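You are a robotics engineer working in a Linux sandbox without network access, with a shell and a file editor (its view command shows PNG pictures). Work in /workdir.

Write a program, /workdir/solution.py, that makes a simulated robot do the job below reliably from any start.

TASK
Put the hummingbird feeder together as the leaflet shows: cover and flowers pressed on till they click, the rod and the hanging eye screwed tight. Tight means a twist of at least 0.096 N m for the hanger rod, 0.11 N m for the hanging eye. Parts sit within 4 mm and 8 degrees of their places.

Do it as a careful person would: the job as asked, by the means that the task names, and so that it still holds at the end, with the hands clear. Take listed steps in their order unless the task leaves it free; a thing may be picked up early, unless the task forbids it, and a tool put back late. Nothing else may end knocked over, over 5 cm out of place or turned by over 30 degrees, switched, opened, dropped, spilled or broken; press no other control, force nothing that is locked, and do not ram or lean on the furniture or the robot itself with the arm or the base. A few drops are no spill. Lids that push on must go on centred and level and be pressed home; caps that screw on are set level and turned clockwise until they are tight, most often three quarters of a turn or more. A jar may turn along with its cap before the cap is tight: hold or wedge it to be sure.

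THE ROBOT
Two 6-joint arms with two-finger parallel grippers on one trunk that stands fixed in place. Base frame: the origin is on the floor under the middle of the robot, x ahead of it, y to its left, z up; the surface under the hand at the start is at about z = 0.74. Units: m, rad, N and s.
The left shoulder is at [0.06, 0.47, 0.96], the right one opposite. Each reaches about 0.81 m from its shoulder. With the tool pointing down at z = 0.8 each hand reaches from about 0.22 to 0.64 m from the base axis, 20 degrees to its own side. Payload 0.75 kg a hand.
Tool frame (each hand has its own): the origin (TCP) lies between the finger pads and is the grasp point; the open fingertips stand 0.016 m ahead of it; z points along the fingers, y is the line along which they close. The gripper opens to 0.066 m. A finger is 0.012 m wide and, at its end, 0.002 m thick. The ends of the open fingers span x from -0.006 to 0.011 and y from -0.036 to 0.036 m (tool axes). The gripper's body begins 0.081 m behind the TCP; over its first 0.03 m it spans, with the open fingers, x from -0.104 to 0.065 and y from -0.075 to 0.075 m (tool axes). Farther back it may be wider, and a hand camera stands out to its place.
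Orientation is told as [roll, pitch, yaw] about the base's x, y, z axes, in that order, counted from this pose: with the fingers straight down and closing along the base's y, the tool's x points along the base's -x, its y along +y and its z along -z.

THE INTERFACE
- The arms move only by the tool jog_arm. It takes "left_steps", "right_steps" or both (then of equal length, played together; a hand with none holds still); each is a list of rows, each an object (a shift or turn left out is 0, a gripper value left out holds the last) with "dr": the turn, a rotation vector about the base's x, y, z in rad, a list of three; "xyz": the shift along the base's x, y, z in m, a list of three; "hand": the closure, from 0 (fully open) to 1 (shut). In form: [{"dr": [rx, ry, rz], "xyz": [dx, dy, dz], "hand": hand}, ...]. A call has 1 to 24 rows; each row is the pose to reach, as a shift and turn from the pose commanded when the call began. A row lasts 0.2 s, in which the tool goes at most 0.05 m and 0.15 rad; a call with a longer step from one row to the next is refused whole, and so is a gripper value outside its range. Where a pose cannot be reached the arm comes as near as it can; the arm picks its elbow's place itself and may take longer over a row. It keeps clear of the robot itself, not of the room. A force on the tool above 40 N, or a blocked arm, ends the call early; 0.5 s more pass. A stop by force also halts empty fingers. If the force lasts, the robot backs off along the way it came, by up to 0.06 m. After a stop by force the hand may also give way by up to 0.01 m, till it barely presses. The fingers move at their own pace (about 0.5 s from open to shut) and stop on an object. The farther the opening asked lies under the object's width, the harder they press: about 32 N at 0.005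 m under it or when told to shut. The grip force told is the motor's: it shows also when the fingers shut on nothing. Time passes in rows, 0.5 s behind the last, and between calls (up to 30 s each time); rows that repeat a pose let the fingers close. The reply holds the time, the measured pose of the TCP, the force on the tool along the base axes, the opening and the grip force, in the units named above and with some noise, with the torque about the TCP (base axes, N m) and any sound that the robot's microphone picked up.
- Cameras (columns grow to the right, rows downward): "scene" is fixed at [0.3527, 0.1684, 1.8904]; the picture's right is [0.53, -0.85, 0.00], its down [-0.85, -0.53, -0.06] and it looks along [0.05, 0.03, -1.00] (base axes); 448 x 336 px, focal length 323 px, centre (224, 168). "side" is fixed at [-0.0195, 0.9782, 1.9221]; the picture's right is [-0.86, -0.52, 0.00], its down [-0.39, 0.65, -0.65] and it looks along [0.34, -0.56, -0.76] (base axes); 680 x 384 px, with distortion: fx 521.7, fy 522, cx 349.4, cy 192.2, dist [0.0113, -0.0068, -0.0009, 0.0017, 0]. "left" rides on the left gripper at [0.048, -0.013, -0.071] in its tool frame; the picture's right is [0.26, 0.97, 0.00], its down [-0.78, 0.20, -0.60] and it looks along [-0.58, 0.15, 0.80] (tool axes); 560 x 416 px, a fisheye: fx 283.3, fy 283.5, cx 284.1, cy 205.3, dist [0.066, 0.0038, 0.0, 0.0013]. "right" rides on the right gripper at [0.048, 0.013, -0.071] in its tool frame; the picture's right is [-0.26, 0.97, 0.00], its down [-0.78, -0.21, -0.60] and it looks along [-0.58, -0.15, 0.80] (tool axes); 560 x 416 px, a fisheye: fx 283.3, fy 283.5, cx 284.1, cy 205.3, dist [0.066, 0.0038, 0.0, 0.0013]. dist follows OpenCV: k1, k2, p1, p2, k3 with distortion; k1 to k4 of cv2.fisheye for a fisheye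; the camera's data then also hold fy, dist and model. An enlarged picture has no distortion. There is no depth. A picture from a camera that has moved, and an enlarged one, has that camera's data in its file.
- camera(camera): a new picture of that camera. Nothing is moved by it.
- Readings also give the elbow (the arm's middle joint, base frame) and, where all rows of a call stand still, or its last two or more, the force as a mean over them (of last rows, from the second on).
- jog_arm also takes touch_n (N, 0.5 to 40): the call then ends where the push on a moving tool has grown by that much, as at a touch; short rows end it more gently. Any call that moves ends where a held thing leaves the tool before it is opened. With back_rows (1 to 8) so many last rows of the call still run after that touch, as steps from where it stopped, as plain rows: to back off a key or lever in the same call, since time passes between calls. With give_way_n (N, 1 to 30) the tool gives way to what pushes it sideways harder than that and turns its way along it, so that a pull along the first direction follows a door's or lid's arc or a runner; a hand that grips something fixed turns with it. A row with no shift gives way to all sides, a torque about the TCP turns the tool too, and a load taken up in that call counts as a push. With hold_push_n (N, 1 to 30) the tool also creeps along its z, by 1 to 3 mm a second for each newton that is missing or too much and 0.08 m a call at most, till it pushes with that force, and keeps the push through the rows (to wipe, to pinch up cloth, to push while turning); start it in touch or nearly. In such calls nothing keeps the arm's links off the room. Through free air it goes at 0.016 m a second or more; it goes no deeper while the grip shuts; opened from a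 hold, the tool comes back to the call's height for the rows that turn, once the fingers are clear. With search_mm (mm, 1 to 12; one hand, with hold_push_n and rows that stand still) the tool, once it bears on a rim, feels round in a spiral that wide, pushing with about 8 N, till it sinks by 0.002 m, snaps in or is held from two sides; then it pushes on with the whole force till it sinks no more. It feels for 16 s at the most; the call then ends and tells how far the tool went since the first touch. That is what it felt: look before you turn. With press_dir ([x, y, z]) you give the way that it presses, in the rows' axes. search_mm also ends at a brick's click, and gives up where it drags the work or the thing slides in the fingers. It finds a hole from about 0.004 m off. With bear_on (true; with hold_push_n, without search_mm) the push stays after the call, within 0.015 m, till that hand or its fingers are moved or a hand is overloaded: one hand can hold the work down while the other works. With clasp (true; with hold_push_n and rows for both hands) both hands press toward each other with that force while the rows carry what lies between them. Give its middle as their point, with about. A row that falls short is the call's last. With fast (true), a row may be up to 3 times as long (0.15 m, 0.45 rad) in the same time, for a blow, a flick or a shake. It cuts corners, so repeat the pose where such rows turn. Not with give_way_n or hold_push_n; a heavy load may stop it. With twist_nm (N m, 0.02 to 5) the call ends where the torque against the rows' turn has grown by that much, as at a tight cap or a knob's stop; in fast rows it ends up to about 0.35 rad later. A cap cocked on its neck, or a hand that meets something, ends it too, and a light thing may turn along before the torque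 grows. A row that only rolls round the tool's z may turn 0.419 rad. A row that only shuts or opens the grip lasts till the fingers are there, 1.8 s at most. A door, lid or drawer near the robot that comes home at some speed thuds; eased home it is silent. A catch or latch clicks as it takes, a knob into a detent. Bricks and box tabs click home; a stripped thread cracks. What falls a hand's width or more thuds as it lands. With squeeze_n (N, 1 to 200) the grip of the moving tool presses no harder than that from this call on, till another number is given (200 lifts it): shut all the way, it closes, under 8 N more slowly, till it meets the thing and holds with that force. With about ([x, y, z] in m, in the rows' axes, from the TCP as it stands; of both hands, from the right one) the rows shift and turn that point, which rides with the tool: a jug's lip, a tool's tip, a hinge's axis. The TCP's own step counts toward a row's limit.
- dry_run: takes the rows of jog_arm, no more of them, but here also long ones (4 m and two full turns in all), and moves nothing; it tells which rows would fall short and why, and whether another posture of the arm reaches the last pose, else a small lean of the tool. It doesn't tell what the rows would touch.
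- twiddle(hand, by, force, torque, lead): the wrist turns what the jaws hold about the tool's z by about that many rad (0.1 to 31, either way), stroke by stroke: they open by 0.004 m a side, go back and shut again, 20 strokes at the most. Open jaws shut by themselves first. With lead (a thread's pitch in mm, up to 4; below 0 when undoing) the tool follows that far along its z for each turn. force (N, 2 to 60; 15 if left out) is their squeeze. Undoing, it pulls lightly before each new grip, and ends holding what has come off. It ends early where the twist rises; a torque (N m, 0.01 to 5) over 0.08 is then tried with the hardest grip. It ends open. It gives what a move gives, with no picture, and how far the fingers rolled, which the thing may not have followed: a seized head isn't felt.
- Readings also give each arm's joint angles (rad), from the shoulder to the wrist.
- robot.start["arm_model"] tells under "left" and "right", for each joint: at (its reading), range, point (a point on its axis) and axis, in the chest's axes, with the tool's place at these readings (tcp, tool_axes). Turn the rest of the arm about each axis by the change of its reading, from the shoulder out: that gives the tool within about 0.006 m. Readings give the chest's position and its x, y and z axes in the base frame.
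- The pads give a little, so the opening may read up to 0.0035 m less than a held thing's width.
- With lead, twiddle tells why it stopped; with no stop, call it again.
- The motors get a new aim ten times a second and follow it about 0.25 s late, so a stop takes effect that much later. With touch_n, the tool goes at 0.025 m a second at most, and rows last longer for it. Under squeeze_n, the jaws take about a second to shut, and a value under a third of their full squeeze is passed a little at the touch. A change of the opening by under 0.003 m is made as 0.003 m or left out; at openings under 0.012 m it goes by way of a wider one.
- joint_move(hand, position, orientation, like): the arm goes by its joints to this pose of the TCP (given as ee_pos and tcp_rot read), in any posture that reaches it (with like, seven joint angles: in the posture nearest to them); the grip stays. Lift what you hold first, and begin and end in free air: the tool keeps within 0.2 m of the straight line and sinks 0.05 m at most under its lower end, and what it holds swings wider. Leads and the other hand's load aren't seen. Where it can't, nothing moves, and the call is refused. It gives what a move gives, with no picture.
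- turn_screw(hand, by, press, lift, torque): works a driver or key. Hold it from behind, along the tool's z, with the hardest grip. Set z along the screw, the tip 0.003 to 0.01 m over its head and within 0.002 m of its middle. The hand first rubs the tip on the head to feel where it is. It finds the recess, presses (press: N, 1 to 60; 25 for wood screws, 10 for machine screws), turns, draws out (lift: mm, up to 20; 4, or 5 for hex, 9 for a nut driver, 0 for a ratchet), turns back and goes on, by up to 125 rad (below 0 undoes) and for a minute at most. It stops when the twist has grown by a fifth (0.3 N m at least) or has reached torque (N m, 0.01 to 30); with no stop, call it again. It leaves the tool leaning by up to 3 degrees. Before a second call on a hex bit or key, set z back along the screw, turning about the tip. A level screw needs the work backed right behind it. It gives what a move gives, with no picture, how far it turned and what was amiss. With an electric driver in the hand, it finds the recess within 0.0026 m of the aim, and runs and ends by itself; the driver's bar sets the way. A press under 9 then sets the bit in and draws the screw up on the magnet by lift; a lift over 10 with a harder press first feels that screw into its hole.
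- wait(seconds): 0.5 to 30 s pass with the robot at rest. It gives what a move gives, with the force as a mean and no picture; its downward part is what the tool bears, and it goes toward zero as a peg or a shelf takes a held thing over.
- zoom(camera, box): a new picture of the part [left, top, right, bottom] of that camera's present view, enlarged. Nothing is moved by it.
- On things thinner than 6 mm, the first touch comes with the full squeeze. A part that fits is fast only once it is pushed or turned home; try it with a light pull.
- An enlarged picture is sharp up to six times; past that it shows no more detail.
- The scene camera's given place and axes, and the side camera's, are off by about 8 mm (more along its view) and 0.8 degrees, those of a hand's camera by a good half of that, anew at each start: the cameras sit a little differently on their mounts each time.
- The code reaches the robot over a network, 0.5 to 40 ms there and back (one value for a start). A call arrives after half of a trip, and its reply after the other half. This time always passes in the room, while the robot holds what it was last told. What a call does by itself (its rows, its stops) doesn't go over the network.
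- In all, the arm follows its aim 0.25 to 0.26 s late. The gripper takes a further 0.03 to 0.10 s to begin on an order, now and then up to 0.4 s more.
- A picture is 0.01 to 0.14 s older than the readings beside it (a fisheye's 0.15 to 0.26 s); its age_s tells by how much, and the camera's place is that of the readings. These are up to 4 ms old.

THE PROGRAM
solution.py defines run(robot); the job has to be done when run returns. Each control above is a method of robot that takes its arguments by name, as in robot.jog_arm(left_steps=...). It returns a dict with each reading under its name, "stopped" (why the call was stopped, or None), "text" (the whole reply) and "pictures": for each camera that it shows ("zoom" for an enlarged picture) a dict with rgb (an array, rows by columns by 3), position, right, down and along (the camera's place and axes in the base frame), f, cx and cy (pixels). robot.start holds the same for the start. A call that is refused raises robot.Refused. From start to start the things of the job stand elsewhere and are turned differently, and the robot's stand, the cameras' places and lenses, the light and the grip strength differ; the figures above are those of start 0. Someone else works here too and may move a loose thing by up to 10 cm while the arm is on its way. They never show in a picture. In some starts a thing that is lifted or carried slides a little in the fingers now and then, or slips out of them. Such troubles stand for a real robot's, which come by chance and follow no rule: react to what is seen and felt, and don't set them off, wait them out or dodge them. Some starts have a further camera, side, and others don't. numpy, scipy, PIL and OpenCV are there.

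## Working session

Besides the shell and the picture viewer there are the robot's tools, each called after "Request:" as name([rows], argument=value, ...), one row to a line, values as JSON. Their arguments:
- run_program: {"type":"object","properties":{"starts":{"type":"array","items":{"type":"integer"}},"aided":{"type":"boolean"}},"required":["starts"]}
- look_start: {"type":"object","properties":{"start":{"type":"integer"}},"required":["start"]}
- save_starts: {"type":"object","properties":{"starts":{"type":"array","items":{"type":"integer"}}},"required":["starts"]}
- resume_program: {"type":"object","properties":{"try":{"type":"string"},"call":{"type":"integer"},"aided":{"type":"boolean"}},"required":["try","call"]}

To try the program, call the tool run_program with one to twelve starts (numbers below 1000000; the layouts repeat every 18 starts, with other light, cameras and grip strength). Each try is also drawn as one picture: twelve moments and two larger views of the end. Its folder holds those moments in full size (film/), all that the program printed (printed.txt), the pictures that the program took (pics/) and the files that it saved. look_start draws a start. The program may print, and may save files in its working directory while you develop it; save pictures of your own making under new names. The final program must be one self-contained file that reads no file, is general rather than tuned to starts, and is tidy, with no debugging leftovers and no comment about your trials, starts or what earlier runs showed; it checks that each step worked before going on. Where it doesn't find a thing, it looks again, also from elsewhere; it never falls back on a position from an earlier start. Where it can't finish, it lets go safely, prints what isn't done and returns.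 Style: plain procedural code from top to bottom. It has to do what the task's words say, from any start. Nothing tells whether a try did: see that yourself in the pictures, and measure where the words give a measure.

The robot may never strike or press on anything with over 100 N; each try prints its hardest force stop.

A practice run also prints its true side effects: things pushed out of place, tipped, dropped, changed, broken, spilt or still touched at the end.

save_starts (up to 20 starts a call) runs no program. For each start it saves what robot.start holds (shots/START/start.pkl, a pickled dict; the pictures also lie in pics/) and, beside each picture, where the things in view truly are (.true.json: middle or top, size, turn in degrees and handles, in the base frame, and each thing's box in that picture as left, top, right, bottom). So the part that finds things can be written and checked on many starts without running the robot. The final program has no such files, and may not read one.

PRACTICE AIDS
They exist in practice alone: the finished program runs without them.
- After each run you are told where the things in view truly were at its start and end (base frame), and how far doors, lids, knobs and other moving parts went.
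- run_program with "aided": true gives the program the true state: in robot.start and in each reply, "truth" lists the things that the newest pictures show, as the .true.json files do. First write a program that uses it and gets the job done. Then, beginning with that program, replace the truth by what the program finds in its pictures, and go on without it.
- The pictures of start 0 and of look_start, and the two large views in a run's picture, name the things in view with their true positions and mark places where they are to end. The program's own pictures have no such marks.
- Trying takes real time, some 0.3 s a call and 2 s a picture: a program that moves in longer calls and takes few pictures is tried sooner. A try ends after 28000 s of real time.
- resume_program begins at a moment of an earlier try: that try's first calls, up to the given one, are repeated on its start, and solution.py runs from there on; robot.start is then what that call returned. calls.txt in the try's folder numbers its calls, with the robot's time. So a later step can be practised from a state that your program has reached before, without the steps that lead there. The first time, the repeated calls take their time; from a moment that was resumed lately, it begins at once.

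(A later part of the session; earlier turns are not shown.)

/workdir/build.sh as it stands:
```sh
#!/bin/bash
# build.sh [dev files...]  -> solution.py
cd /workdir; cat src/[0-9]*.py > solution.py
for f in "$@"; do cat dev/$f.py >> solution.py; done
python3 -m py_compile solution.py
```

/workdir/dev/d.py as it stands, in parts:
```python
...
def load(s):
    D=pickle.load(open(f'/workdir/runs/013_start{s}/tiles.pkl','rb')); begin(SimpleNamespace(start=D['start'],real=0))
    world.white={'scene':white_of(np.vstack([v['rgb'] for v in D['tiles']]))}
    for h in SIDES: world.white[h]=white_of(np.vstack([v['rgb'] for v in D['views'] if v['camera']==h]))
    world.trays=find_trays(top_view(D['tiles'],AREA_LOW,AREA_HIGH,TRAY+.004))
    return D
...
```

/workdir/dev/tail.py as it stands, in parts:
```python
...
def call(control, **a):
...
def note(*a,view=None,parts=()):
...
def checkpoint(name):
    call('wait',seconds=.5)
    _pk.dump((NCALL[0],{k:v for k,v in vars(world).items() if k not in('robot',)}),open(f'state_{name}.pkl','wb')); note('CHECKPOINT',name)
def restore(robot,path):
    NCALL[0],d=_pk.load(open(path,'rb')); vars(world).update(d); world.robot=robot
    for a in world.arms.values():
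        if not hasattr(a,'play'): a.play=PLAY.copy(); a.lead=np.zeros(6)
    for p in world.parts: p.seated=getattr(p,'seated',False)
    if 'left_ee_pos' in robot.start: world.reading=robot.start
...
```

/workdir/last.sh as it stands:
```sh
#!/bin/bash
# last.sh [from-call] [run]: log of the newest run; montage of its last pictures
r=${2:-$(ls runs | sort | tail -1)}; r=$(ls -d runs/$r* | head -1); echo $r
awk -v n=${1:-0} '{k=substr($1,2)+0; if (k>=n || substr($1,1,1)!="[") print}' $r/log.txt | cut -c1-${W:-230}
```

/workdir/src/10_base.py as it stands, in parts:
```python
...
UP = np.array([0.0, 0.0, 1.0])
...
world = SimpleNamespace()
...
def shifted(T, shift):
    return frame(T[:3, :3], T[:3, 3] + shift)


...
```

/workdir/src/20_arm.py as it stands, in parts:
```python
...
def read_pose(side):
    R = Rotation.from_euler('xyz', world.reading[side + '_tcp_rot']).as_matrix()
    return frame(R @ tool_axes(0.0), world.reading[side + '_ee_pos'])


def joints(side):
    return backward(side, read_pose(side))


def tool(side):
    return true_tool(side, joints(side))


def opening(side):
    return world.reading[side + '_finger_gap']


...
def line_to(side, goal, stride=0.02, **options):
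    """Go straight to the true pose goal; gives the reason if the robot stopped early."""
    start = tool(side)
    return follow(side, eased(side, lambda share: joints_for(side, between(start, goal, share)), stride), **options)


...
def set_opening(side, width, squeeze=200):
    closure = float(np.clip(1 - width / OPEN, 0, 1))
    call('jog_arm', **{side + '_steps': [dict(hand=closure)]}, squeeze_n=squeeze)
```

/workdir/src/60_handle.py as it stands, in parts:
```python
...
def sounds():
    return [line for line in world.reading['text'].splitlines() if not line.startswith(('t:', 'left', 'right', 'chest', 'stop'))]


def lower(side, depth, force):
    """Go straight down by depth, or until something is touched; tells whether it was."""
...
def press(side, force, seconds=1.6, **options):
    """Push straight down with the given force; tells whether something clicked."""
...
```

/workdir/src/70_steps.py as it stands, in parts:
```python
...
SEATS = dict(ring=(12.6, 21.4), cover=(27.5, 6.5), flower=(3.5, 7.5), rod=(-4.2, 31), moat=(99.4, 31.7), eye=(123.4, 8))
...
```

View /workdir/pics/m.png

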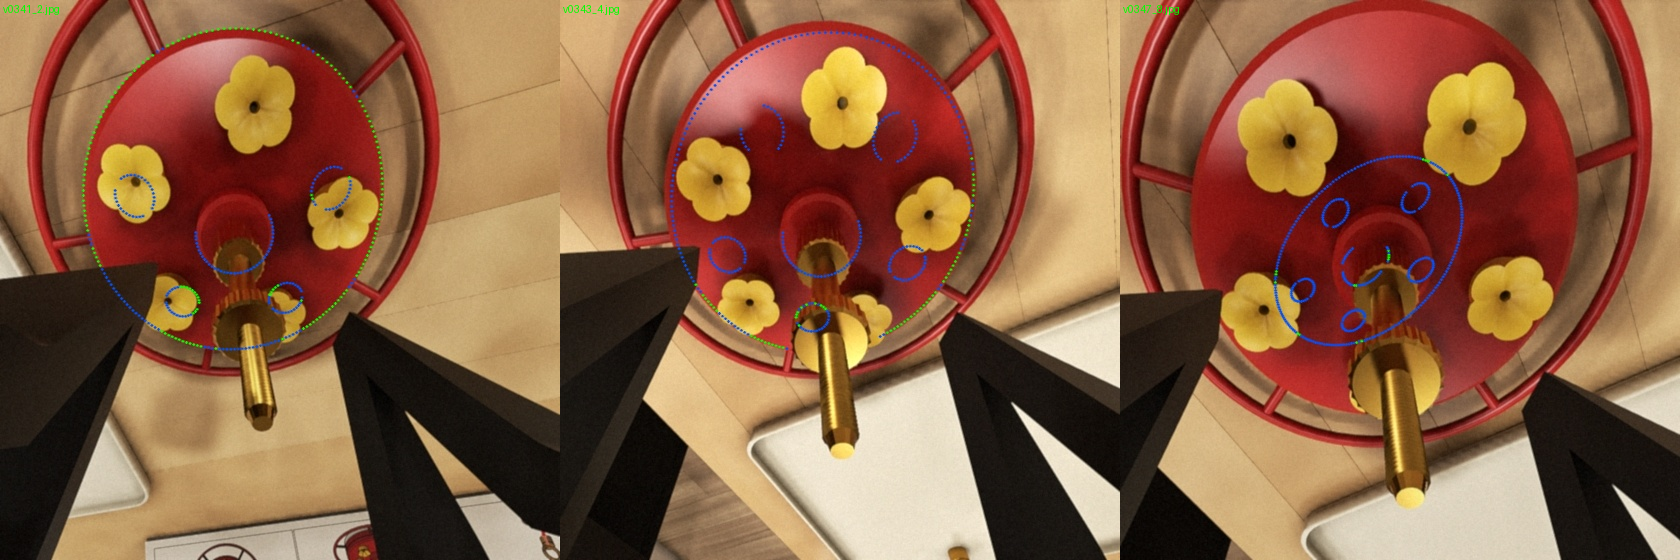

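```bash
cd /workdir && ./last.sh 320 029; ls runs/029_start0 runs/029_start0/film; tail -20 runs/029_start0/trace.txt | cut -c1-260; cat runs/029_start0/printed.txt | tail; ls start0/pics
```

```text
runs/029_start0
[332] locate rod -0.02 [ 0.83 -0.08 -0.12] [-0.31  0.01  0.11] v0332_1
[332] (array([-0.35,  0.75,  7.46]), array([ 0.15, -0.27,  0.11]))
[338] lower 8.8 [ 0.28 -0.47 -7.99] False [0.9, -0.6, 3.0] []
[339] CHECKPOINT collar
[340] twiddle [-1.06 -0.49  2.02] None ['fingers rolled: 6.283', 'strokes: 4'] [-0.01, 0.0, 0.04] 672.2 0.0483
[341] locate cover 0.39 [-1.31 -0.39  0.  ] [-0.  0. -0.] v0341_2
[341] locate rod 0.29 [-1.65 -0.09  3.07] [0.61 0.33 0.08] v0341_3
[341] (array([-0.43,  0.31, 10.41]), array([-0.45,  0.09,  0.19]))
[342] twiddle [  1.13  -0.63 -11.12] None ['fingers rolled: 6.283', 'strokes: 4'] [-0.11, -0.21, -0.02] 736.8 0.0659
[343] locate cover -0.06 [ 1.91 -1.01 -0.  ] [-0.    0.   -0.12] v0343_4
[343] locate rod -0.06 [-0.56 -0.24  1.93] [1.97 0.97 0.47] v0343_5
[343] (array([ 0.16, -2.16, 11.65]), array([-2.27,  1.3 ,  0.79]))
[344] twiddle [0.05 0.57 2.29] None ['fingers rolled: 6.283', 'strokes: 3'] [-0.01, 0.03, 0.05] 772.6 0.0473
[345] locate cover -0.03 [-1.82  0.85  0.  ] [-0.    0.    0.11] v0345_6
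[345] locate rod 0.03 [ 0.12 -0.08 -0.11] [ 0.2   0.03 -0.04] v0345_7
[345] (array([-0.02, -0.06,  8.77]), array([-2.34,  1.46,  0.63]))
[346] twiddle [-1.73 -1.44  1.01] None ['fingers rolled: 6.283', 'strokes: 3'] [0.16, 0.15, 0.02] 817.5 0.0659
[347] locate cover -0.01 [-3.72  0.08  0.  ] [0.  0.  0.1] v0347_8
[347] locate rod nan [0. 0. 0.] [ 0.  0. -0.] v0347_9
[347] (array([-1.22,  1.83,  2.5 ]), array([-1.69,  1.2 ,  0.45]))
runs/029_start0:
calls.txt
film
film.png
log.txt
moves.pkl
pics
printed.txt
solution.py
state_collar.pkl
trace.txt
v0332_1.jpg
v0332_1.pkl
v0341_2.jpg
v0341_2.pkl
v0341_3.jpg
v0341_3.pkl
v0343_4.jpg
v0343_4.pkl
v0343_5.jpg
v0343_5.pkl
v0345_6.jpg
v0345_6.pkl
v0345_7.jpg
v0345_7.pkl
v0347_8.jpg
v0347_8.pkl
v0347_9.jpg
v0347_9.pkl

runs/029_start0/film:
00_608s.png
01_608s.png
02_672s.png
03_672s.png
04_672s.png
05_737s.png
06_737s.png
07_818s.png
08_818s.png
09_818s.png
10_818s.png
11_818s.png
[325] jog_arm l n=1 want [0 0 0] got [-0.4 -0.7  0. ] F [0.4, 0.6, -0.4] M [-0.13, -0.2, 0.11] gap 0.0297 {'squeeze_n': 200}  []
[326] jog_arm l n=3 want [ 0. -0.  0.] got [-0.1  0.   0. ] F [-0.6, 0.6, -0.7] M [-0.07, -0.2, 0.1] gap 0.0297 {}  []
[327] jog_arm l n=6 want [37.48  5.28 46.65] got [37.2  3.9 51.1] F [-1.0, 0.0, 0.8] M [0.05, 0.16, -0.06] gap 0.0297 {}  []
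[328] jog_arm l n=1 want [0 0 0] got [ 0.1  0.1 -0.4] F [4.0, -1.6, 2.0] M [0.04, 0.18, -0.07] gap 0.0397 {'squeeze_n': 200}  []
[329] jog_arm l n=8 want [-25.12   9.06  95.35] got [-23.9   8.5  78.8] F [16.6, -5.9, -0.1] M [-0.04, -0.18, 0.08] gap 0.0397 {}  []
[330] jog_arm l n=14 want [-20.77 -16.37  -1.08] got [-19.9 -15.    3.9] F [10.2, -6.5, 1.6] M [0.13, 0.22, 0.03] gap 0.0397 {}  []
[331] jog_arm l n=4 want [ -1.15   0.09 -42.75] got [ -0.8   0.1 -25.8] F [1.2, -1.1, 3.5] M [0.07, 0.19, 0.01] gap 0.0397 {}  []
[333] jog_arm l n=10 want [ -1.38  -0.55 -41.63] got [ -1.2   0.4 -41.3] F [0.9, -1.2, 3.4] M [0.23, 0.19, -0.02] gap 0.0397 {}  []
[334] jog_arm l n=10 want [ 1.13 -0.91 -0.39] got [ 0.8  0.1 -1. ] F [0.5, -0.7, 3.1] M [0.17, 0.19, -0.04] gap 0.0397 {}  []
[335] jog_arm l n=10 want [ 0.17 -0.51  0.31] got [-0.4 -1.3  1.5] F [1.9, -0.3, 3.4] M [0.19, 0.18, -0.03] gap 0.0397 {}  []
[336] jog_arm l n=10 want [ 0.36  0.15 -0.44] got [ 0.4 -0.9 -1.4] F [0.1, 0.5, 1.8] M [0.04, -0.01, 0.01] gap 0.0397 {}  []
[337] jog_arm l n=10 want [0.17 0.59 0.27] got [ 0.1  2.  -0.6] F [-1.2, 1.7, 1.2] M [-0.06, -0.1, -0.06] gap 0.0397 {}  []
[338] jog_arm l n=4 want [-0.26  0.1  -8.81] got [ 0.2 -0.5 -8. ] F [0.9, -0.6, 3.0] M [0.15, 0.22, -0.06] gap 0.0397 {'touch_n': 6}  []
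[340] twiddle l n=0 want [0. 0. 0.] got [-1.  -0.4  2. ] F [-0.2, 0.4, 0.5] M [-0.01, 0.0, 0.04] gap 0.0483 {'hand': 'left', 'by': 6.28, 'force': 15, 'torque': 0.13, 'lead': 1.25}  ['fingers rolled: 6.283', 'strokes: 4']
[342] twiddle l n=0 want [0. 0. 0.] got [  1.2  -0.8 -10.9] F [-3.4, 2.1, -0.4] M [-0.11, -0.21, -0.02] gap 0.0659 {'hand': 'left', 'by': 6.28, 'force': 15, 'torque': 0.13, 'lead': 1.25}  ['fingers rolled: 6.283', 'strokes: 4']
[344] twiddle l n=0 want [0. 0. 0.] got [0.1 0.6 2.3] F [-0.3, 0.8, -0.2] M [-0.01, 0.03, 0.05] gap 0.0473 {'hand': 'left', 'by': 6.28, 'force': 15, 'torque': 0.13, 'lead': 1.25}  ['fingers rolled: 6.283', 'strokes: 3']
[346] twiddle l n=0 want [0. 0. 0.] got [-1.7 -1.4  1. ] F [5.1, -3.7, 0.4] M [0.16, 0.15, 0.02] gap 0.0659 {'hand': 'left', 'by': 6.28, 'force': 15, 'torque': 0.13, 'lead': 1.25}  ['fingers rolled: 6.283', 'strokes: 3']
solution.py:665: RuntimeWarning: invalid value encountered in scalar divide
  return pose_of(x), (confirmed - sum(m.absent for m in matches)) / sum(m.total for m in matches)
000_left.json
000_left.png
000_right.json
000_right.png
000_scene.json
000_scene.png
000_side.json
000_side.png
```

```bash
cd /workdir && cat > dev/r9.py <<'EOF'
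def tr(side,names=('rod','cover')):
    r=call('camera',camera=side); out=[]
    for t in r.get('truth',[]):
        if t['name'].split()[-1] in names: out.append((t['name'].split()[-1],[round(1000*c,1) for c in t['centre']],round(t['yaw'],1),{k:v for k,v in t.items() if k not in('name','centre','yaw','size','box','boxes')}))
    return out
def roll(side,by,step,**o):
    n=int(np.ceil(abs(by)/step)); z=read_pose(side)[:3,2]
    rows=[dict(dr=(z*by*(k+1)/n).tolist()) for k in range(n)]
    q0=joints(side); t0=tool(side)
    r=call('jog_arm',**{side+'_steps':rows},**o)
    note('roll',round(by,2),round(joints(side)[5]-q0[5],3),1000*(tool(side)-t0)[:3,3],'Mz',round(float(np.array(r[side+'_moment'])@z),3),r[side+'_force'],r['stopped'],sounds(),opening(side))
    return r['stopped']
def run(robot):
    restore(robot,'/workdir/runs/029_start0/state_collar.pkl')
    side='left'; note(joints(side), tr(side))
    for k in range(3):
        roll(side,-2.6-joints(side)[5],0.4)
        set_opening(side,0); note('gap',opening(side),world.reading['left_gripper_force'])
        press(side,12,1.0)
        for n in range(7):
            st=roll(side,0.74,0.15,hold_push_n=12,twist_nm=0.15)
            note(tr(side))
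            if st: break
        if st: break
        press(side,1); set_opening(side,.03)
    checkpoint('tight1')
EOF
./build.sh tail r9
```

```text
(no output)
```

Request:
resume_program(try="029_start0", call=339, aided=true)

```text
start 0: the program ran to its end; ended at 696 s after 59 calls; force stops 0; side effects: none; picture: runs/030_start0/film.png
truly, at the start (base frame, m): nectar bowl middle [0.559, 0.286, 0.757], turned -135.0 degrees; perch ring middle [0.45, 0.585, 0.751], turned -90.0 degrees; ant moat middle [0.693, -0.178, 0.752], turned 27.0 degrees; feeder cover middle [0.565, 0.023, 0.757], turned -94.0 degrees; feeding flower middle [0.364, 0.07, 0.754], turned -90.0 degrees; feeding flower middle [0.364, 0.008, 0.754], turned -90.0 degrees; feeding flower middle [0.364, -0.054, 0.754], turned -90.0 degrees; feeding flower middle [0.447, 0.099, 0.754], turned -168.0 degrees; feeding flower middle [0.55, 0.13, 0.75], turned 11.0 degrees; hanger rod middle [0.618, 0.606, 0.753], turned -180.0 degrees; hanging eye middle [0.422, -0.117, 0.765], turned -90.0 degrees; cream parts tray middle [0.482, -0.025, 0.747], turned -90.0 degrees
truly, at the end (base frame, m): nectar bowl middle [0.438, 0.231, 0.757], turned -145.0 degrees; perch ring middle [0.437, 0.231, 0.759], turned -175.0 degrees; ant moat middle [0.693, -0.178, 0.752], turned 27.0 degrees; feeder cover middle [0.438, 0.231, 0.781], turned 114.0 degrees; feeding flower middle [0.478, 0.249, 0.781], turned -15.0 degrees; feeding flower middle [0.433, 0.275, 0.781], turned 54.0 degrees; feeding flower middle [0.395, 0.24, 0.781], turned 139.0 degrees; feeding flower middle [0.467, 0.198, 0.781], turned 125.0 degrees; feeding flower middle [0.416, 0.193, 0.781], turned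 12.0 degrees; hanger rod middle [0.438, 0.231, 0.836], turned 21.0 degrees; hanging eye middle [0.422, -0.117, 0.765], turned -90.0 degrees; cream parts tray middle [0.482, -0.025, 0.747], turned -90.0 degrees; hummingbird feeder leaflet middle [0.814, 0.287, 0.873], turned -92.0 degrees; cream parts tray middle [0.49, 0.596, 0.747], turned -90.0 degrees
```

```bash
cd /workdir && W=260 ./last.sh
```

```text
runs/030_start0
[340] [-0.58  0.42  1.59  0.05  1.13 -0.01] [('cover', [437.0, 231.0, 781.0], 114.0, {'tilt': 0, 'foot_top_z': [0.767, 0.794]}), ('rod', [437.0, 231.0, 839.0], -173.0, {'tilt': 0, 'foot_top_z': [0.772, 0.907]})]
[341] roll -2.59 -2.58 [-3.08  0.42 -3.34] Mz 0.009 [-7.9, 5.6, -0.5] None [] 0.0397
[342] gap 0.0167 32.4
[343] press 12 [ 2.27 -1.49 -0.4 ] None [-2.3, 2.1, 15.9] []
[344] roll 0.74 0.727 [ 1.11 -0.07  0.19] Mz -0.026 [-1.9, 2.3, 16.3] None [] 0.0167
[345] [('cover', [438.0, 229.0, 781.0], 113.0, {'tilt': 0, 'foot_top_z': [0.767, 0.794]}), ('rod', [438.0, 229.0, 839.0], 146.0, {'tilt': 0, 'foot_top_z': [0.771, 0.907]})]
[346] roll 0.74 0.738 [ 0.82 -0.66 -0.21] Mz -0.087 [-3.5, 3.0, 15.5] None [] 0.0167
[347] [('cover', [438.0, 229.0, 781.0], 113.0, {'tilt': 0, 'foot_top_z': [0.767, 0.794]}), ('rod', [438.0, 229.0, 839.0], 103.0, {'tilt': 0, 'foot_top_z': [0.771, 0.907]})]
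[348] roll 0.74 0.729 [ 0.29 -1.13 -0.25] Mz -0.075 [1.9, -1.4, 18.2] None [] 0.0167
[349] [('cover', [438.0, 229.0, 781.0], 113.0, {'tilt': 0, 'foot_top_z': [0.767, 0.794]}), ('rod', [438.0, 229.0, 839.0], 61.0, {'tilt': 0, 'foot_top_z': [0.771, 0.906]})]
[350] roll 0.74 0.733 [-0.53 -0.63 -0.58] Mz -0.12 [2.0, -2.5, 18.2] None [] 0.0167
[351] [('cover', [438.0, 229.0, 781.0], 113.0, {'tilt': 0, 'foot_top_z': [0.767, 0.794]}), ('rod', [438.0, 229.0, 839.0], 18.0, {'tilt': 0, 'foot_top_z': [0.771, 0.906]})]
[352] roll 0.74 0.73 [-0.84 -0.67 -0.35] Mz -0.086 [-2.9, 0.2, 16.1] None [] 0.0167
[353] [('cover', [438.0, 229.0, 781.0], 113.0, {'tilt': 0, 'foot_top_z': [0.767, 0.794]}), ('rod', [438.0, 229.0, 839.0], -24.0, {'tilt': 0, 'foot_top_z': [0.771, 0.906]})]
[354] roll 0.74 0.732 [-0.55  0.43 -0.46] Mz -0.112 [1.3, -2.3, 17.6] None [] 0.0167
[355] [('cover', [439.0, 229.0, 781.0], 113.0, {'tilt': 0, 'foot_top_z': [0.767, 0.794]}), ('rod', [439.0, 229.0, 838.0], -66.0, {'tilt': 0, 'foot_top_z': [0.771, 0.906]})]
[356] roll 0.74 0.738 [ 0.28  1.02 -0.24] Mz -0.062 [-0.9, -1.0, 14.7] None [] 0.0167
[357] [('cover', [439.0, 229.0, 781.0], 113.0, {'tilt': 0, 'foot_top_z': [0.767, 0.794]}), ('rod', [439.0, 229.0, 838.0], -108.0, {'tilt': 0, 'foot_top_z': [0.771, 0.906]})]
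[358] press 1 [-1.65  0.64  0.19] None [-0.3, 0.6, 2.1] []
[360] roll -5.14 -5.109 [ 0.01  0.61 -0.64] Mz 0.039 [-0.7, 0.6, 1.3] None [] 0.0297
[361] gap 0.0167 32.0
[362] press 12 [ 1.15 -0.84 -0.19] None [0.6, -0.3, 15.8] []
[363] roll 0.74 0.732 [ 0.53  0.12 -0.19] Mz -0.003 [0.4, -0.2, 10.2] None [] 0.0167
[364] [('cover', [438.0, 229.0, 781.0], 114.0, {'tilt': 0, 'foot_top_z': [0.767, 0.794]}), ('rod', [438.0, 229.0, 838.0], -150.0, {'tilt': 0, 'foot_top_z': [0.77, 0.906]})]
[365] roll 0.74 0.742 [ 0.84 -0.37 -0.48] Mz -0.008 [-1.6, 0.6, 16.4] None [] 0.0167
[366] [('cover', [438.0, 229.0, 781.0], 114.0, {'tilt': 0, 'foot_top_z': [0.767, 0.794]}), ('rod', [438.0, 229.0, 838.0], 168.0, {'tilt': 0, 'foot_top_z': [0.77, 0.906]})]
[367] roll 0.74 0.733 [ 0.29 -0.85 -0.14] Mz 0.002 [0.1, -1.2, 20.6] None [] 0.0167
[368] [('cover', [438.0, 229.0, 781.0], 114.0, {'tilt': 0, 'foot_top_z': [0.767, 0.794]}), ('rod', [438.0, 229.0, 838.0], 125.0, {'tilt': 0, 'foot_top_z': [0.77, 0.905]})]
[369] roll 0.74 0.732 [-0.1  -0.56 -0.52] Mz -0.112 [3.4, -3.0, 16.8] None [] 0.0167
[370] [('cover', [438.0, 229.0, 781.0], 114.0, {'tilt': 0, 'foot_top_z': [0.767, 0.794]}), ('rod', [438.0, 229.0, 838.0], 83.0, {'tilt': 0, 'foot_top_z': [0.77, 0.905]})]
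[371] roll 0.74 0.731 [-0.44 -0.16 -0.26] Mz -0.088 [0.3, -2.3, 16.4] None [] 0.0167
[372] [('cover', [439.0, 229.0, 781.0], 114.0, {'tilt': 0, 'foot_top_z': [0.767, 0.794]}), ('rod', [439.0, 229.0, 837.0], 41.0, {'tilt': 0, 'foot_top_z': [0.77, 0.905]})]
[373] roll 0.74 0.738 [-0.7   0.44 -0.63] Mz -0.062 [2.9, -3.7, 15.7] None [] 0.0167
[374] [('cover', [439.0, 229.0, 781.0], 114.0, {'tilt': 0, 'foot_top_z': [0.767, 0.794]}), ('rod', [439.0, 229.0, 837.0], -1.0, {'tilt': 0, 'foot_top_z': [0.77, 0.905]})]
[375] roll 0.74 0.73 [ 0.09  0.33 -0.53] Mz -0.092 [-1.7, -0.6, 15.3] None [] 0.0167
[376] [('cover', [439.0, 229.0, 781.0], 114.0, {'tilt': 0, 'foot_top_z': [0.767, 0.794]}), ('rod', [439.0, 229.0, 837.0], -43.0, {'tilt': 0, 'foot_top_z': [0.77, 0.905]})]
[377] press 1 [-1.76  1.33  0.39] None [-4.0, 2.5, 2.7] []
[379] roll -5.17 -5.154 [ 0.47 -0.5  -3.79] Mz -0.006 [4.1, -3.0, 0.9] None [] 0.0297
[380] gap 0.014 32.4
[381] press 12 [ 1.97 -0.29 -1.22] None [0.7, 0.0, 16.9] []
[382] roll 0.74 0.729 [ 0.52 -0.18 -0.29] Mz -0.015 [-2.8, 1.0, 13.0] None [] 0.0138
[383] [('cover', [438.0, 229.0, 781.0], 114.0, {'tilt': 0, 'foot_top_z': [0.767, 0.794]}), ('rod', [438.0, 229.0, 837.0], -85.0, {'tilt': 0, 'foot_top_z': [0.769, 0.905]})]
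[384] roll 0.74 0.741 [ 0.83 -0.45 -0.71] Mz -0.034 [1.1, -1.6, 19.8] None [] 0.0138
[385] [('cover', [439.0, 229.0, 781.0], 114.0, {'tilt': 0, 'foot_top_z': [0.767, 0.794]}), ('rod', [439.0, 229.0, 837.0], -127.0, {'tilt': 0, 'foot_top_z': [0.769, 0.904]})]
[386] roll 0.74 0.729 [ 0.29 -0.43 -0.45] Mz -0.074 [-0.5, -1.1, 16.4] None [] 0.0135
[387] [('cover', [439.0, 229.0, 781.0], 114.0, {'tilt': 0, 'foot_top_z': [0.767, 0.794]}), ('rod', [439.0, 229.0, 837.0], -170.0, {'tilt': 0, 'foot_top_z': [0.769, 0.904]})]
[388] roll 0.74 0.737 [-0.12 -0.27 -0.54] Mz -0.041 [-1.5, -1.1, 16.9] None [] 0.0135
[389] [('cover', [439.0, 229.0, 781.0], 114.0, {'tilt': 0, 'foot_top_z': [0.767, 0.794]}), ('rod', [439.0, 229.0, 837.0], 147.0, {'tilt': 0, 'foot_top_z': [0.769, 0.904]})]
[390] roll 0.74 0.738 [-0.12 -0.35 -0.45] Mz -0.017 [-2.3, -0.6, 16.5] None [] 0.0135
[391] [('cover', [439.0, 229.0, 781.0], 114.0, {'tilt': 0, 'foot_top_z': [0.767, 0.794]}), ('rod', [439.0, 229.0, 836.0], 105.0, {'tilt': 0, 'foot_top_z': [0.769, 0.904]})]
[392] roll 0.74 0.724 [-0.11  0.08 -1.86] Mz -0.112 [1.2, -3.6, 12.9] None [] 0.0132
[393] [('cover', [439.0, 229.0, 781.0], 114.0, {'tilt': 0, 'foot_top_z': [0.767, 0.794]}), ('rod', [439.0, 229.0, 836.0], 63.0, {'tilt': 0, 'foot_top_z': [0.769, 0.904]})]
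[394] roll 0.74 0.744 [-0.32  0.72 -0.84] Mz -0.073 [-3.1, 0.3, 15.4] None [] 0.0124
[395] [('cover', [440.0, 229.0, 781.0], 114.0, {'tilt': 0, 'foot_top_z': [0.767, 0.794]}), ('rod', [440.0, 229.0, 836.0], 21.0, {'tilt': 0, 'foot_top_z': [0.769, 0.904]})]
[396] press 1 [-2.38  1.99 -0.01] None [-4.4, 2.3, 2.0] []
[398] CHECKPOINT tight1
```

```bash
cd /workdir && cat > dev/r10.py <<'EOF'
def tr(side,names=('rod','cover')):
    r=call('camera',camera=side); out=[]
    for t in r.get('truth',[]):
        if t['name'].split()[-1] in names: out.append((t['name'].split()[-1],[round(1000*c) for c in t['centre'][:2]],round(t['yaw']),t['tilt'],t['foot_top_z'],t['centre'][2]))
    return out
def roll(side,by,step,**o):
    n=int(np.ceil(abs(by)/step)); z=read_pose(side)[:3,2]
    rows=[dict(dr=(z*by*(k+1)/n).tolist()) for k in range(n)]
    q0=joints(side); t0=tool(side)
    r=call('jog_arm',**{side+'_steps':rows},**o)
    note('roll',round(by,2),round(joints(side)[5]-q0[5],3),1000*(tool(side)-t0)[:3,3],'Mz',round(float(np.array(r[side+'_moment'])@z),3),r[side+'_force'],r['stopped'],sounds(),opening(side))
    return r['stopped']
EOF
cat > dev/r11.py <<'EOF'
def run(robot):
    restore(robot,'/workdir/runs/030_start0/state_tight1.pkl')
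    side='left'; note(joints(side), tr(side), 1000*tool(side)[:3,3])
    for k in range(6):
        roll(side,-2.6-joints(side)[5],0.4)
        top=tr(side)[1][4][0]
        goal=tool(side); goal[2,3]=top+.094+.0155
        line_to(side,shifted(goal,.01*UP)); lower(side,tool(side)[2,3]-goal[2,3],8); note(1000*(tool(side)-goal)[:3,3])
        set_opening(side,0); note('gap',opening(side),world.reading['left_gripper_force'])
        press(side,12,1.0)
        for n in range(4):
            st=roll(side,1.3,0.15,hold_push_n=12,twist_nm=0.15)
            note(tr(side))
            if st: break
        if st: break
        press(side,1); set_opening(side,.03)
    checkpoint('tight2')
EOF
./build.sh tail r10 r11
```

```text
(no output)
```

Request:
resume_program(try="030_start0", call=398, aided=true)

```text
start 0: the program ran to its end; ended at 801 s after 76 calls; force stops 0; side effects: none; picture: runs/031_start0/film.png
truly, at the start (base frame, m): nectar bowl middle [0.559, 0.286, 0.757], turned -135.0 degrees; perch ring middle [0.45, 0.585, 0.751], turned -90.0 degrees; ant moat middle [0.693, -0.178, 0.752], turned 27.0 degrees; feeder cover middle [0.565, 0.023, 0.757], turned -94.0 degrees; feeding flower middle [0.364, 0.07, 0.754], turned -90.0 degrees; feeding flower middle [0.364, 0.008, 0.754], turned -90.0 degrees; feeding flower middle [0.364, -0.054, 0.754], turned -90.0 degrees; feeding flower middle [0.447, 0.099, 0.754], turned -168.0 degrees; feeding flower middle [0.55, 0.13, 0.75], turned 11.0 degrees; hanger rod middle [0.618, 0.606, 0.753], turned -180.0 degrees; hanging eye middle [0.422, -0.117, 0.765], turned -90.0 degrees; cream parts tray middle [0.482, -0.025, 0.747], turned -90.0 degrees
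truly, at the end (base frame, m): nectar bowl middle [0.469, 0.217, 0.757], turned -165.0 degrees; perch ring middle [0.468, 0.217, 0.759], turned 167.0 degrees; ant moat middle [0.693, -0.178, 0.752], turned 27.0 degrees; feeder cover middle [0.469, 0.217, 0.781], turned 95.0 degrees; feeding flower middle [0.513, 0.221, 0.781], turned -35.0 degrees; feeding flower middle [0.479, 0.26, 0.781], turned 35.0 degrees; feeding flower middle [0.431, 0.24, 0.781], turned 119.0 degrees; feeding flower middle [0.486, 0.177, 0.781], turned 106.0 degrees; feeding flower middle [0.436, 0.189, 0.781], turned -8.0 degrees; hanger rod middle [0.469, 0.217, 0.832], turned 169.0 degrees; hanging eye middle [0.422, -0.117, 0.765], turned -90.0 degrees; cream parts tray middle [0.482, -0.025, 0.747], turned -90.0 degrees; hummingbird feeder leaflet middle [0.814, 0.287, 0.873], turned -92.0 degrees; cream parts tray middle [0.49, 0.596, 0.747], turned -90.0 degrees
```

```bash
cd /workdir && W=260 ./last.sh
```

```text
runs/031_start0
[399] [-0.62  0.44  1.64  0.13  1.05  2.56] [('cover', [438, 231], 114, 0, [0.767, 0.794], 0.781), ('rod', [438, 231], 21, 0, [0.769, 0.904], 0.836)] [438.92 234.27 859.02]
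[400] roll -5.16 -5.137 [-0.35 -0.02 -3.2 ] Mz 0.037 [3.0, -2.4, 1.7] None [] 0.0305
[403] lower 16.8 [  0.41   0.57 -17.12] False [-0.5, 0.2, 2.2] []
[403] [ 3.85 -0.59 -0.31]
[404] gap 0.017 31.8
[405] press 12 [ 1.44 -0.36 -0.29] None [-1.2, -0.3, 19.0] []
[406] roll 1.3 1.288 [ 0.24 -0.16 -0.8 ] Mz -0.115 [-2.4, 2.1, 17.2] None [] 0.017
[407] [('cover', [443, 231], 113, 0, [0.767, 0.794], 0.781), ('rod', [443, 231], -53, 0, [0.768, 0.904], 0.836)]
[408] roll 1.3 1.295 [ 0.4   1.03 -0.93] Mz -0.057 [-2.6, 3.8, 11.5] None [] 0.017
[409] [('cover', [444, 231], 113, 0, [0.767, 0.794], 0.781), ('rod', [444, 231], -129, 0, [0.768, 0.903], 0.836)]
[410] roll 1.3 1.299 [ 1.29  0.08 -0.66] Mz -0.002 [-1.2, 2.4, 14.6] None [] 0.017
[411] [('cover', [444, 231], 113, 0, [0.767, 0.794], 0.781), ('rod', [444, 231], 154, 0, [0.768, 0.903], 0.835)]
[412] roll 1.3 1.285 [ 0.5  -1.11 -0.85] Mz -0.101 [-1.6, 1.3, 10.9] None [] 0.017
[413] [('cover', [444, 231], 113, 0, [0.767, 0.794], 0.781), ('rod', [444, 231], 78, 0, [0.768, 0.903], 0.835)]
[414] press 1 [-1.74  0.92 -0.19] None [1.3, 1.0, 4.4] []
[416] roll -5.2 -5.187 [-2.92 -0.49 -3.07] Mz 0.041 [-0.3, -0.5, 2.1] None [] 0.03
[419] lower 12.1 [-0.39 -0.57 -9.46] False [1.1, -0.6, 3.8] []
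[419] [ 1.58 -1.81  2.64]
[420] gap 0.017 32.3
[421] press 12 [ 0.42 -0.07 -0.2 ] None [2.2, -1.2, 15.3] []
[422] roll 1.3 1.286 [-0.69  0.01 -0.8 ] Mz -0.051 [0.0, 0.0, 16.3] None [] 0.017
[423] [('cover', [443, 231], 113, 0, [0.767, 0.794], 0.781), ('rod', [444, 231], 5, 0, [0.767, 0.902], 0.835)]
[424] roll 1.3 1.293 [ 3.44  1.49 -1.13] Mz -0.093 [-1.2, 2.5, 15.1] None [] 0.017
[425] [('cover', [447, 231], 111, 0, [0.767, 0.794], 0.781), ('rod', [447, 231], -69, 0, [0.767, 0.902], 0.835)]
[426] roll 1.3 1.294 [ 2.08  0.52 -0.6 ] Mz -0.064 [-0.2, 1.6, 14.8] None [] 0.017
[427] [('cover', [448, 230], 110, 0, [0.767, 0.794], 0.781), ('rod', [447, 230], -145, 0, [0.767, 0.902], 0.834)]
[428] roll 1.3 1.284 [ 1.23 -1.95 -1.47] Mz -0.075 [3.8, -2.4, 18.6] None [] 0.017
[429] [('cover', [447, 230], 110, 0, [0.767, 0.794], 0.781), ('rod', [447, 230], 143, 0, [0.766, 0.902], 0.834)]
[430] press 1 [-4.93  2.13  0.19] None [-0.8, 2.1, 2.1] []
[432] roll -5.17 -5.154 [-1.28 -1.21 -1.91] Mz -0.047 [1.3, -1.4, 1.5] None [] 0.03
[435] lower 14.2 [  0.76  -1.1  -13.27] False [1.0, -1.5, 3.3] []
[435] [ 0.63 -0.73  0.98]
[436] gap 0.0173 32.0
[437] press 12 [ 0.81 -0.04 -0.13] None [-4.3, 0.7, 16.7] []
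[438] roll 1.3 1.282 [-0.19 -0.07 -1.51] Mz -0.076 [-5.4, 1.9, 15.3] None [] 0.017
[439] [('cover', [445, 232], 112, 0, [0.767, 0.794], 0.781), ('rod', [445, 232], 70, 0, [0.766, 0.901], 0.834)]
[440] roll 1.3 1.297 [ 2.91  2.3  -1.06] Mz -0.102 [-0.1, 0.5, 16.5] None [] 0.0173
[441] [('cover', [449, 232], 110, 0, [0.767, 0.794], 0.781), ('rod', [449, 232], -4, 0, [0.766, 0.901], 0.834)]
[442] roll 1.3 1.293 [ 2.6   0.8  -0.56] Mz -0.084 [1.8, 1.1, 13.2] None [] 0.017
[443] [('cover', [449, 232], 110, 0, [0.767, 0.794], 0.781), ('rod', [449, 232], -79, 0, [0.766, 0.901], 0.833)]
[444] roll 1.3 1.278 [ 0.8  -2.5  -1.62] Mz -0.099 [4.8, -2.3, 13.1] None [] 0.017
[445] [('cover', [449, 232], 110, 0, [0.767, 0.794], 0.781), ('rod', [449, 232], -151, 0, [0.765, 0.901], 0.833)]
[446] press 1 [-3.6   2.05 -0.  ] None [1.3, 0.6, 2.9] []
[448] roll -5.17 -5.157 [-2.73 -0.25 -2.03] Mz -0.003 [0.9, -0.7, 2.2] None [] 0.03
[451] lower 12.3 [ 0.91 -1.23 -9.87] False [0.4, -0.9, 4.0] []
[451] [ 2.53 -2.7   2.38]
[452] gap 0.0173 33.1
[453] press 12 [0.31 0.05 0.17] None [2.0, -1.7, 14.8] []
[454] roll 1.3 1.279 [-0.39  0.22 -1.6 ] Mz -0.088 [-4.9, 2.8, 10.3] None [] 0.017
[455] [('cover', [448, 234], 111, 0, [0.767, 0.794], 0.781), ('rod', [448, 234], 136, 0, [0.765, 0.9], 0.833)]
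[456] roll 1.3 1.302 [ 3.92  3.58 -1.44] Mz -0.111 [-3.5, 4.1, 16.0] None [] 0.0173
[457] [('cover', [452, 233], 108, 0, [0.767, 0.794], 0.781), ('rod', [452, 232], 62, 0, [0.765, 0.9], 0.833)]
[458] roll 1.3 1.297 [ 4.3   0.68 -0.41] Mz -0.054 [3.5, 1.7, 14.8] None [] 0.017
[459] [('cover', [453, 232], 108, 0, [0.767, 0.794], 0.781), ('rod', [452, 232], -16, 0, [0.765, 0.9], 0.832)]
[460] roll 1.3 1.266 [ 0.89 -3.77 -1.84] Mz -0.089 [4.3, -1.2, 17.6] None [] 0.0173
[461] [('cover', [452, 232], 108, 0, [0.767, 0.794], 0.781), ('rod', [452, 232], -87, 0, [0.764, 0.9], 0.832)]
[462] press 1 [-5.22  2.59 -0.18] None [3.5, -1.1, 2.8] []
[464] roll -5.18 -5.165 [-2.22 -0.58 -1.87] Mz 0.03 [0.8, -1.2, 1.6] None [] 0.0302
[467] lower 12.8 [  0.91  -0.82 -10.87] False [0.7, 0.2, 3.5] []
[467] [ 1.1  -0.59  1.93]
[468] gap 0.0175 31.8
[469] press 12 [ 0.6  -0.34 -0.13] None [-0.9, -1.4, 16.1] []
[470] roll 1.3 1.291 [ 0.56 -0.28 -1.76] Mz -0.138 [-5.2, 2.5, 13.4] None [] 0.017
[471] [('cover', [451, 234], 109, 0, [0.767, 0.794], 0.781), ('rod', [451, 234], -157, 0, [0.764, 0.899], 0.832)]
[472] roll 1.3 1.257 [  2.3    3.38 -12.67] Mz 0.041 [1.4, -2.6, -1.8] stopped in row 9 (left hand): the held thing left the tool; the commanded pose is now the measured one [] 0.0
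[473] [('cover', [469, 217], 95, 0, [0.767, 0.794], 0.781), ('rod', [469, 217], 169, 0, [0.764, 0.899], 0.832)]
[474] CHECKPOINT tight2
```

```bash
cd /workdir && tail -12 runs/031_start0/calls.txt | cut -c1-200; cat > dev/r12.py <<'EOF'
def run(robot):
    restore(robot,'/workdir/runs/030_start0/state_tight1.pkl'); NCALL[0]=469
    side='left'; note(joints(side), tr(side), 1000*tool(side)[:3,3])
    press(side,5,1.0)
    q0=joints(side)[5]; tot=0
    for n,by in enumerate([.4,.4,.2]+[.08]*24):
        z=read_pose(side)[:3,2]; tot+=by
        r=call('jog_arm',left_steps=[dict(dr=(z*by*s).tolist()) for s in (.33,.66,1,1,1,1,1)])
        note(round(tot,2),'lag',round(tot-(joints(side)[5]-q0),4),'Mz',round(float(np.array(r[side+'_moment'])@z),3),r[side+'_force'],1000*tool(side)[:3,3],r['stopped'],sounds(),opening(side),[(t[1],t[2]) for t in tr(side)])
        if r['stopped']: break
    checkpoint('tight3')
EOF
./build.sh tail r10 r12
```

```text
463 785.3 s jog_arm
464 788.5 s jog_arm
465 788.5 s camera
466 789.9 s jog_arm
467 792.4 s jog_arm
468 793.3 s jog_arm
469 794.9 s jog_arm
470 797.2 s jog_arm
471 797.2 s camera
472 800.3 s jog_arm
473 800.3 s camera
474 801.4 s wait
```

Request:
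resume_program(try="031_start0", call=469, aided=true)

```text
start 0: the program ran to its end; ended at 851 s after 57 calls; force stops 0; side effects: feeder rod is still touched; picture: runs/032_start0/film.png
truly, at the start (base frame, m): nectar bowl middle [0.559, 0.286, 0.757], turned -135.0 degrees; perch ring middle [0.45, 0.585, 0.751], turned -90.0 degrees; ant moat middle [0.693, -0.178, 0.752], turned 27.0 degrees; feeder cover middle [0.565, 0.023, 0.757], turned -94.0 degrees; feeding flower middle [0.364, 0.07, 0.754], turned -90.0 degrees; feeding flower middle [0.364, 0.008, 0.754], turned -90.0 degrees; feeding flower middle [0.364, -0.054, 0.754], turned -90.0 degrees; feeding flower middle [0.447, 0.099, 0.754], turned -168.0 degrees; feeding flower middle [0.55, 0.13, 0.75], turned 11.0 degrees; hanger rod middle [0.618, 0.606, 0.753], turned -180.0 degrees; hanging eye middle [0.422, -0.117, 0.765], turned -90.0 degrees; cream parts tray middle [0.482, -0.025, 0.747], turned -90.0 degrees
truly, at the end (base frame, m): nectar bowl middle [0.452, 0.227, 0.757], turned 157.0 degrees; perch ring middle [0.452, 0.228, 0.759], turned 127.0 degrees; ant moat middle [0.693, -0.178, 0.752], turned 27.0 degrees; feeder cover middle [0.452, 0.227, 0.781], turned 57.0 degrees; feeding flower middle [0.489, 0.203, 0.781], turned -73.0 degrees; feeding flower middle [0.486, 0.255, 0.781], turned -3.0 degrees; feeding flower middle [0.437, 0.268, 0.781], turned 81.0 degrees; feeding flower middle [0.44, 0.185, 0.781], turned 68.0 degrees; feeding flower middle [0.408, 0.225, 0.781], turned -46.0 degrees; hanger rod middle [0.452, 0.227, 0.832], turned 137.0 degrees; hanging eye middle [0.422, -0.117, 0.765], turned -90.0 degrees; cream parts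 tray middle [0.482, -0.025, 0.747], turned -90.0 degrees; hummingbird feeder leaflet middle [0.814, 0.287, 0.873], turned -92.0 degrees; cream parts tray middle [0.49, 0.596, 0.747], turned -90.0 degrees
```

```bash
cd /workdir && W=260 ./last.sh
```

```text
runs/032_start0
[470] [-0.64  0.42  1.63  0.23  1.05 -2.6 ] [('cover', [448, 235], 111, 0, [0.767, 0.794], 0.781), ('rod', [448, 235], -87, 0, [0.764, 0.9], 0.832)] [448.8  234.94 874.89]
[471] press 5 [-0.3  0.1  0.2] None [-2.6, 1.3, 2.4] []
[473] 0.4 lag 0.0014 Mz 0.002 [-3.2, 2.5, 0.0] [447.27 235.38 874.61] None [] 0.0173 [([447, 236], 111), ([447, 236], -109)]
[475] 0.8 lag -0.0051 Mz -0.045 [-2.0, 0.3, 3.0] [446.79 235.33 874.16] None [] 0.017 [([447, 235], 110), ([447, 235], -131)]
[477] 1.0 lag -0.0074 Mz -0.099 [-7.2, 4.1, -0.4] [446.7  235.49 874.08] None [] 0.017 [([448, 235], 110), ([448, 235], -142)]
[479] 1.08 lag -0.004 Mz -0.051 [0.5, -1.5, 4.0] [446.8  235.58 873.99] None [] 0.017 [([448, 236], 110), ([448, 236], -146)]
[481] 1.16 lag -0.0034 Mz -0.083 [1.7, 0.0, 4.3] [446.9  235.7  873.88] None [] 0.017 [([448, 236], 110), ([448, 236], -150)]
[483] 1.24 lag -0.0071 Mz -0.139 [1.6, -2.2, 5.4] [447.02 235.88 873.8 ] None [] 0.017 [([448, 236], 110), ([448, 236], -154)]
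[485] 1.32 lag -0.007 Mz -0.161 [0.9, -1.3, 3.5] [446.72 236.16 873.71] None [] 0.017 [([448, 236], 109), ([448, 236], -158)]
[487] 1.4 lag -0.0127 Mz -0.057 [-6.2, 4.6, -1.4] [446.72 236.34 873.82] None [] 0.017 [([449, 236], 107), ([449, 236], -163)]
[489] 1.48 lag -0.0142 Mz -0.064 [-6.5, 5.3, -1.7] [447.12 236.34 873.93] None [] 0.017 [([449, 236], 103), ([449, 236], -167)]
[491] 1.56 lag -0.0171 Mz -0.058 [-3.4, 3.7, -1.4] [447.84 236.05 874.04] None [] 0.017 [([450, 236], 98), ([450, 235], -171)]
[493] 1.64 lag -0.0145 Mz -0.1 [-4.4, 3.5, -1.4] [447.73 235.94 874.24] None [] 0.017 [([450, 235], 94), ([450, 235], -175)]
[495] 1.72 lag -0.0151 Mz -0.093 [-3.3, 2.7, -1.8] [448.36 235.73 874.27] None [] 0.017 [([451, 235], 90), ([451, 235], -179)]
[497] 1.8 lag -0.0139 Mz -0.147 [-0.2, 1.5, 1.0] [448.77 235.44 874.57] None [] 0.017 [([451, 235], 88), ([451, 235], 177)]
[499] 1.88 lag -0.0143 Mz -0.138 [-0.9, 0.8, 0.3] [448.79 235.24 874.19] None [] 0.017 [([451, 234], 84), ([451, 234], 172)]
[501] 1.96 lag -0.0102 Mz -0.23 [1.9, -0.1, 2.4] [449.09 235.26 874.08] None [] 0.017 [([452, 234], 81), ([452, 233], 169)]
[503] 2.04 lag -0.0098 Mz -0.223 [3.7, -3.0, 2.7] [449.01 235.04 873.9 ] None [] 0.017 [([452, 233], 78), ([452, 233], 165)]
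[505] 2.12 lag -0.0115 Mz -0.236 [4.7, -2.5, 3.3] [448.41 234.83 873.51] None [] 0.0173 [([451, 232], 74), ([451, 232], 160)]
[507] 2.2 lag -0.0048 Mz -0.228 [2.9, -2.8, 2.8] [448.21 234.93 873.31] None [] 0.017 [([451, 232], 70), ([451, 232], 156)]
[509] 2.28 lag -0.0078 Mz -0.184 [1.8, -0.8, 2.4] [448.21 234.94 873.3 ] None [] 0.0173 [([451, 232], 67), ([451, 232], 152)]
[511] 2.36 lag -0.014 Mz -0.234 [2.1, -1.9, 3.5] [448.22 235.22 873.23] None [] 0.0173 [([451, 232], 66), ([451, 232], 148)]
[513] 2.44 lag -0.0141 Mz -0.236 [2.1, -0.9, 2.3] [448.22 235.21 873.23] None [] 0.0173 [([451, 232], 62), ([451, 232], 144)]
[515] 2.52 lag -0.0215 Mz -0.14 [1.5, -0.7, 1.2] [448.12 235.38 873.15] None [] 0.0173 [([450, 232], 60), ([450, 232], 140)]
[517] 2.6 lag -0.0147 Mz -0.175 [2.9, -1.6, 3.1] [448.22 235.2  873.14] None [] 0.0173 [([450, 231], 56), ([450, 231], 136)]
[519] 2.68 lag -0.0304 Mz -0.045 [0.1, -0.4, 2.2] [448.43 235.79 873.15] None [] 0.017 [([451, 231], 55), ([451, 231], 135)]
[521] 2.76 lag -0.0218 Mz -0.148 [3.1, -1.4, 4.4] [448.22 236.27 873.45] None [] 0.0167 [([451, 231], 55), ([451, 231], 135)]
[523] 2.84 lag -0.0307 Mz -0.008 [4.6, -2.3, 4.5] [448.32 236.98 873.14] None [] 0.0146 [([453, 228], 54), ([453, 228], 134)]
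[525] 2.92 lag -0.0367 Mz 0.066 [-2.9, 2.6, -0.5] [447.9  237.36 873.14] None [] 0.0135 [([452, 227], 57), ([452, 227], 137)]
[526] CHECKPOINT tight3
```

```bash
cd /workdir
grep -h -m2 -i "heard" runs/02[2-7]*/log.txt | head -3 | cut -c1-200
python3 - <<'EOF'
import pickle
D=pickle.load(open('/workdir/shots/0/start.pkl','rb'))
print([k for k in D])
import json,glob
for s in range(18):
    T=json.load(open(glob.glob(f'/workdir/shots/{s}/pics/*scene.true.json')[0]))
    if s==0: print(str(T)[:900])
EOF
cat dev/lay.py
```

```text
[159] press 20 [ 0.41 -0.2  -1.4 ] None [-8.0, 6.0, 21.7] ['heard: snap']
[189] press 8 [ 1.97 -1.49 -1.01] None [-3.2, 2.7, 13.8] ['heard: snap']
[192] press 14 [ 1.15 -0.76 -0.89] None [-3.6, 3.3, 17.6] ['heard: snap']
['stopped', 'text', 't', 'left_ee_pos', 'left_tcp_rot', 'left_force', 'left_moment', 'left_finger_gap', 'left_gripper_force', 'left_joint angles', 'left_elbow', 'right_ee_pos', 'right_tcp_rot', 'right_force', 'right_moment', 'right_finger_gap', 'right_gripper_force', 'right_joint angles', 'right_elbow', 'chest position', 'chest axes', 'pictures', 'arm_model']
{'time_s': 0.0, 'things': [{'name': 'nectar bowl', 'centre': [0.559, 0.286, 0.757], 'size': [0.132, 0.132, 0.034], 'yaw': -135.0, 'tilt': 0, 'foot_top_z': [0.74, 0.774], 'box': [208, 97, 245, 135]}, {'name': 'perch ring', 'centre': [0.45, 0.585, 0.751], 'size': [0.187, 0.188, 0.014], 'yaw': -90.0, 'tilt': 0, 'foot_top_z': [0.744, 0.758], 'box': [112, 72, 166, 124]}, {'name': 'ant moat', 'centre': [0.693, -0.178, 0.752], 'size': [0.05, 0.05, 0.024], 'yaw': 27.0, 'tilt': 0, 'foot_top_z': [0.74, 0.764], 'box': [350, 145, 367, 160]}, {'name': 'feeder cover', 'centre': [0.565, 0.023, 0.757], 'size': [0.132, 0.132, 0.027], 'yaw': -94.0, 'tilt': 0, 'foot_top_z': [0.744, 0.771], 'box':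 [272, 135, 310, 172]}, {'name': 'feeding flower', 'centre': [0.364, 0.07, 0.754], 'size': [0.027, 0.027, 0.021], 'yaw': -90.0, 'tilt': 0, 'foot_top_z': [0.744, 0.765], 'box': [246, 191, 254, 199]}, {'name': 'feedi
from ana0 import *
L=np.array([.06,.47]);R=np.array([.06,-.47])
for s in range(18):
    T=truths(s); out=[]
    for t in sorted(T,key=lambda t:t['name']):
        n=t['name'].split()[-1]; c=np.array(t['centre'])
        out.append(f"{n}({c[0]:.2f},{c[1]:.2f})[{np.linalg.norm(c[:2]-L):.2f}/{np.linalg.norm(c[:2]-R):.2f}]")
    print(s,' '.join(out))
print(truths(0))
```

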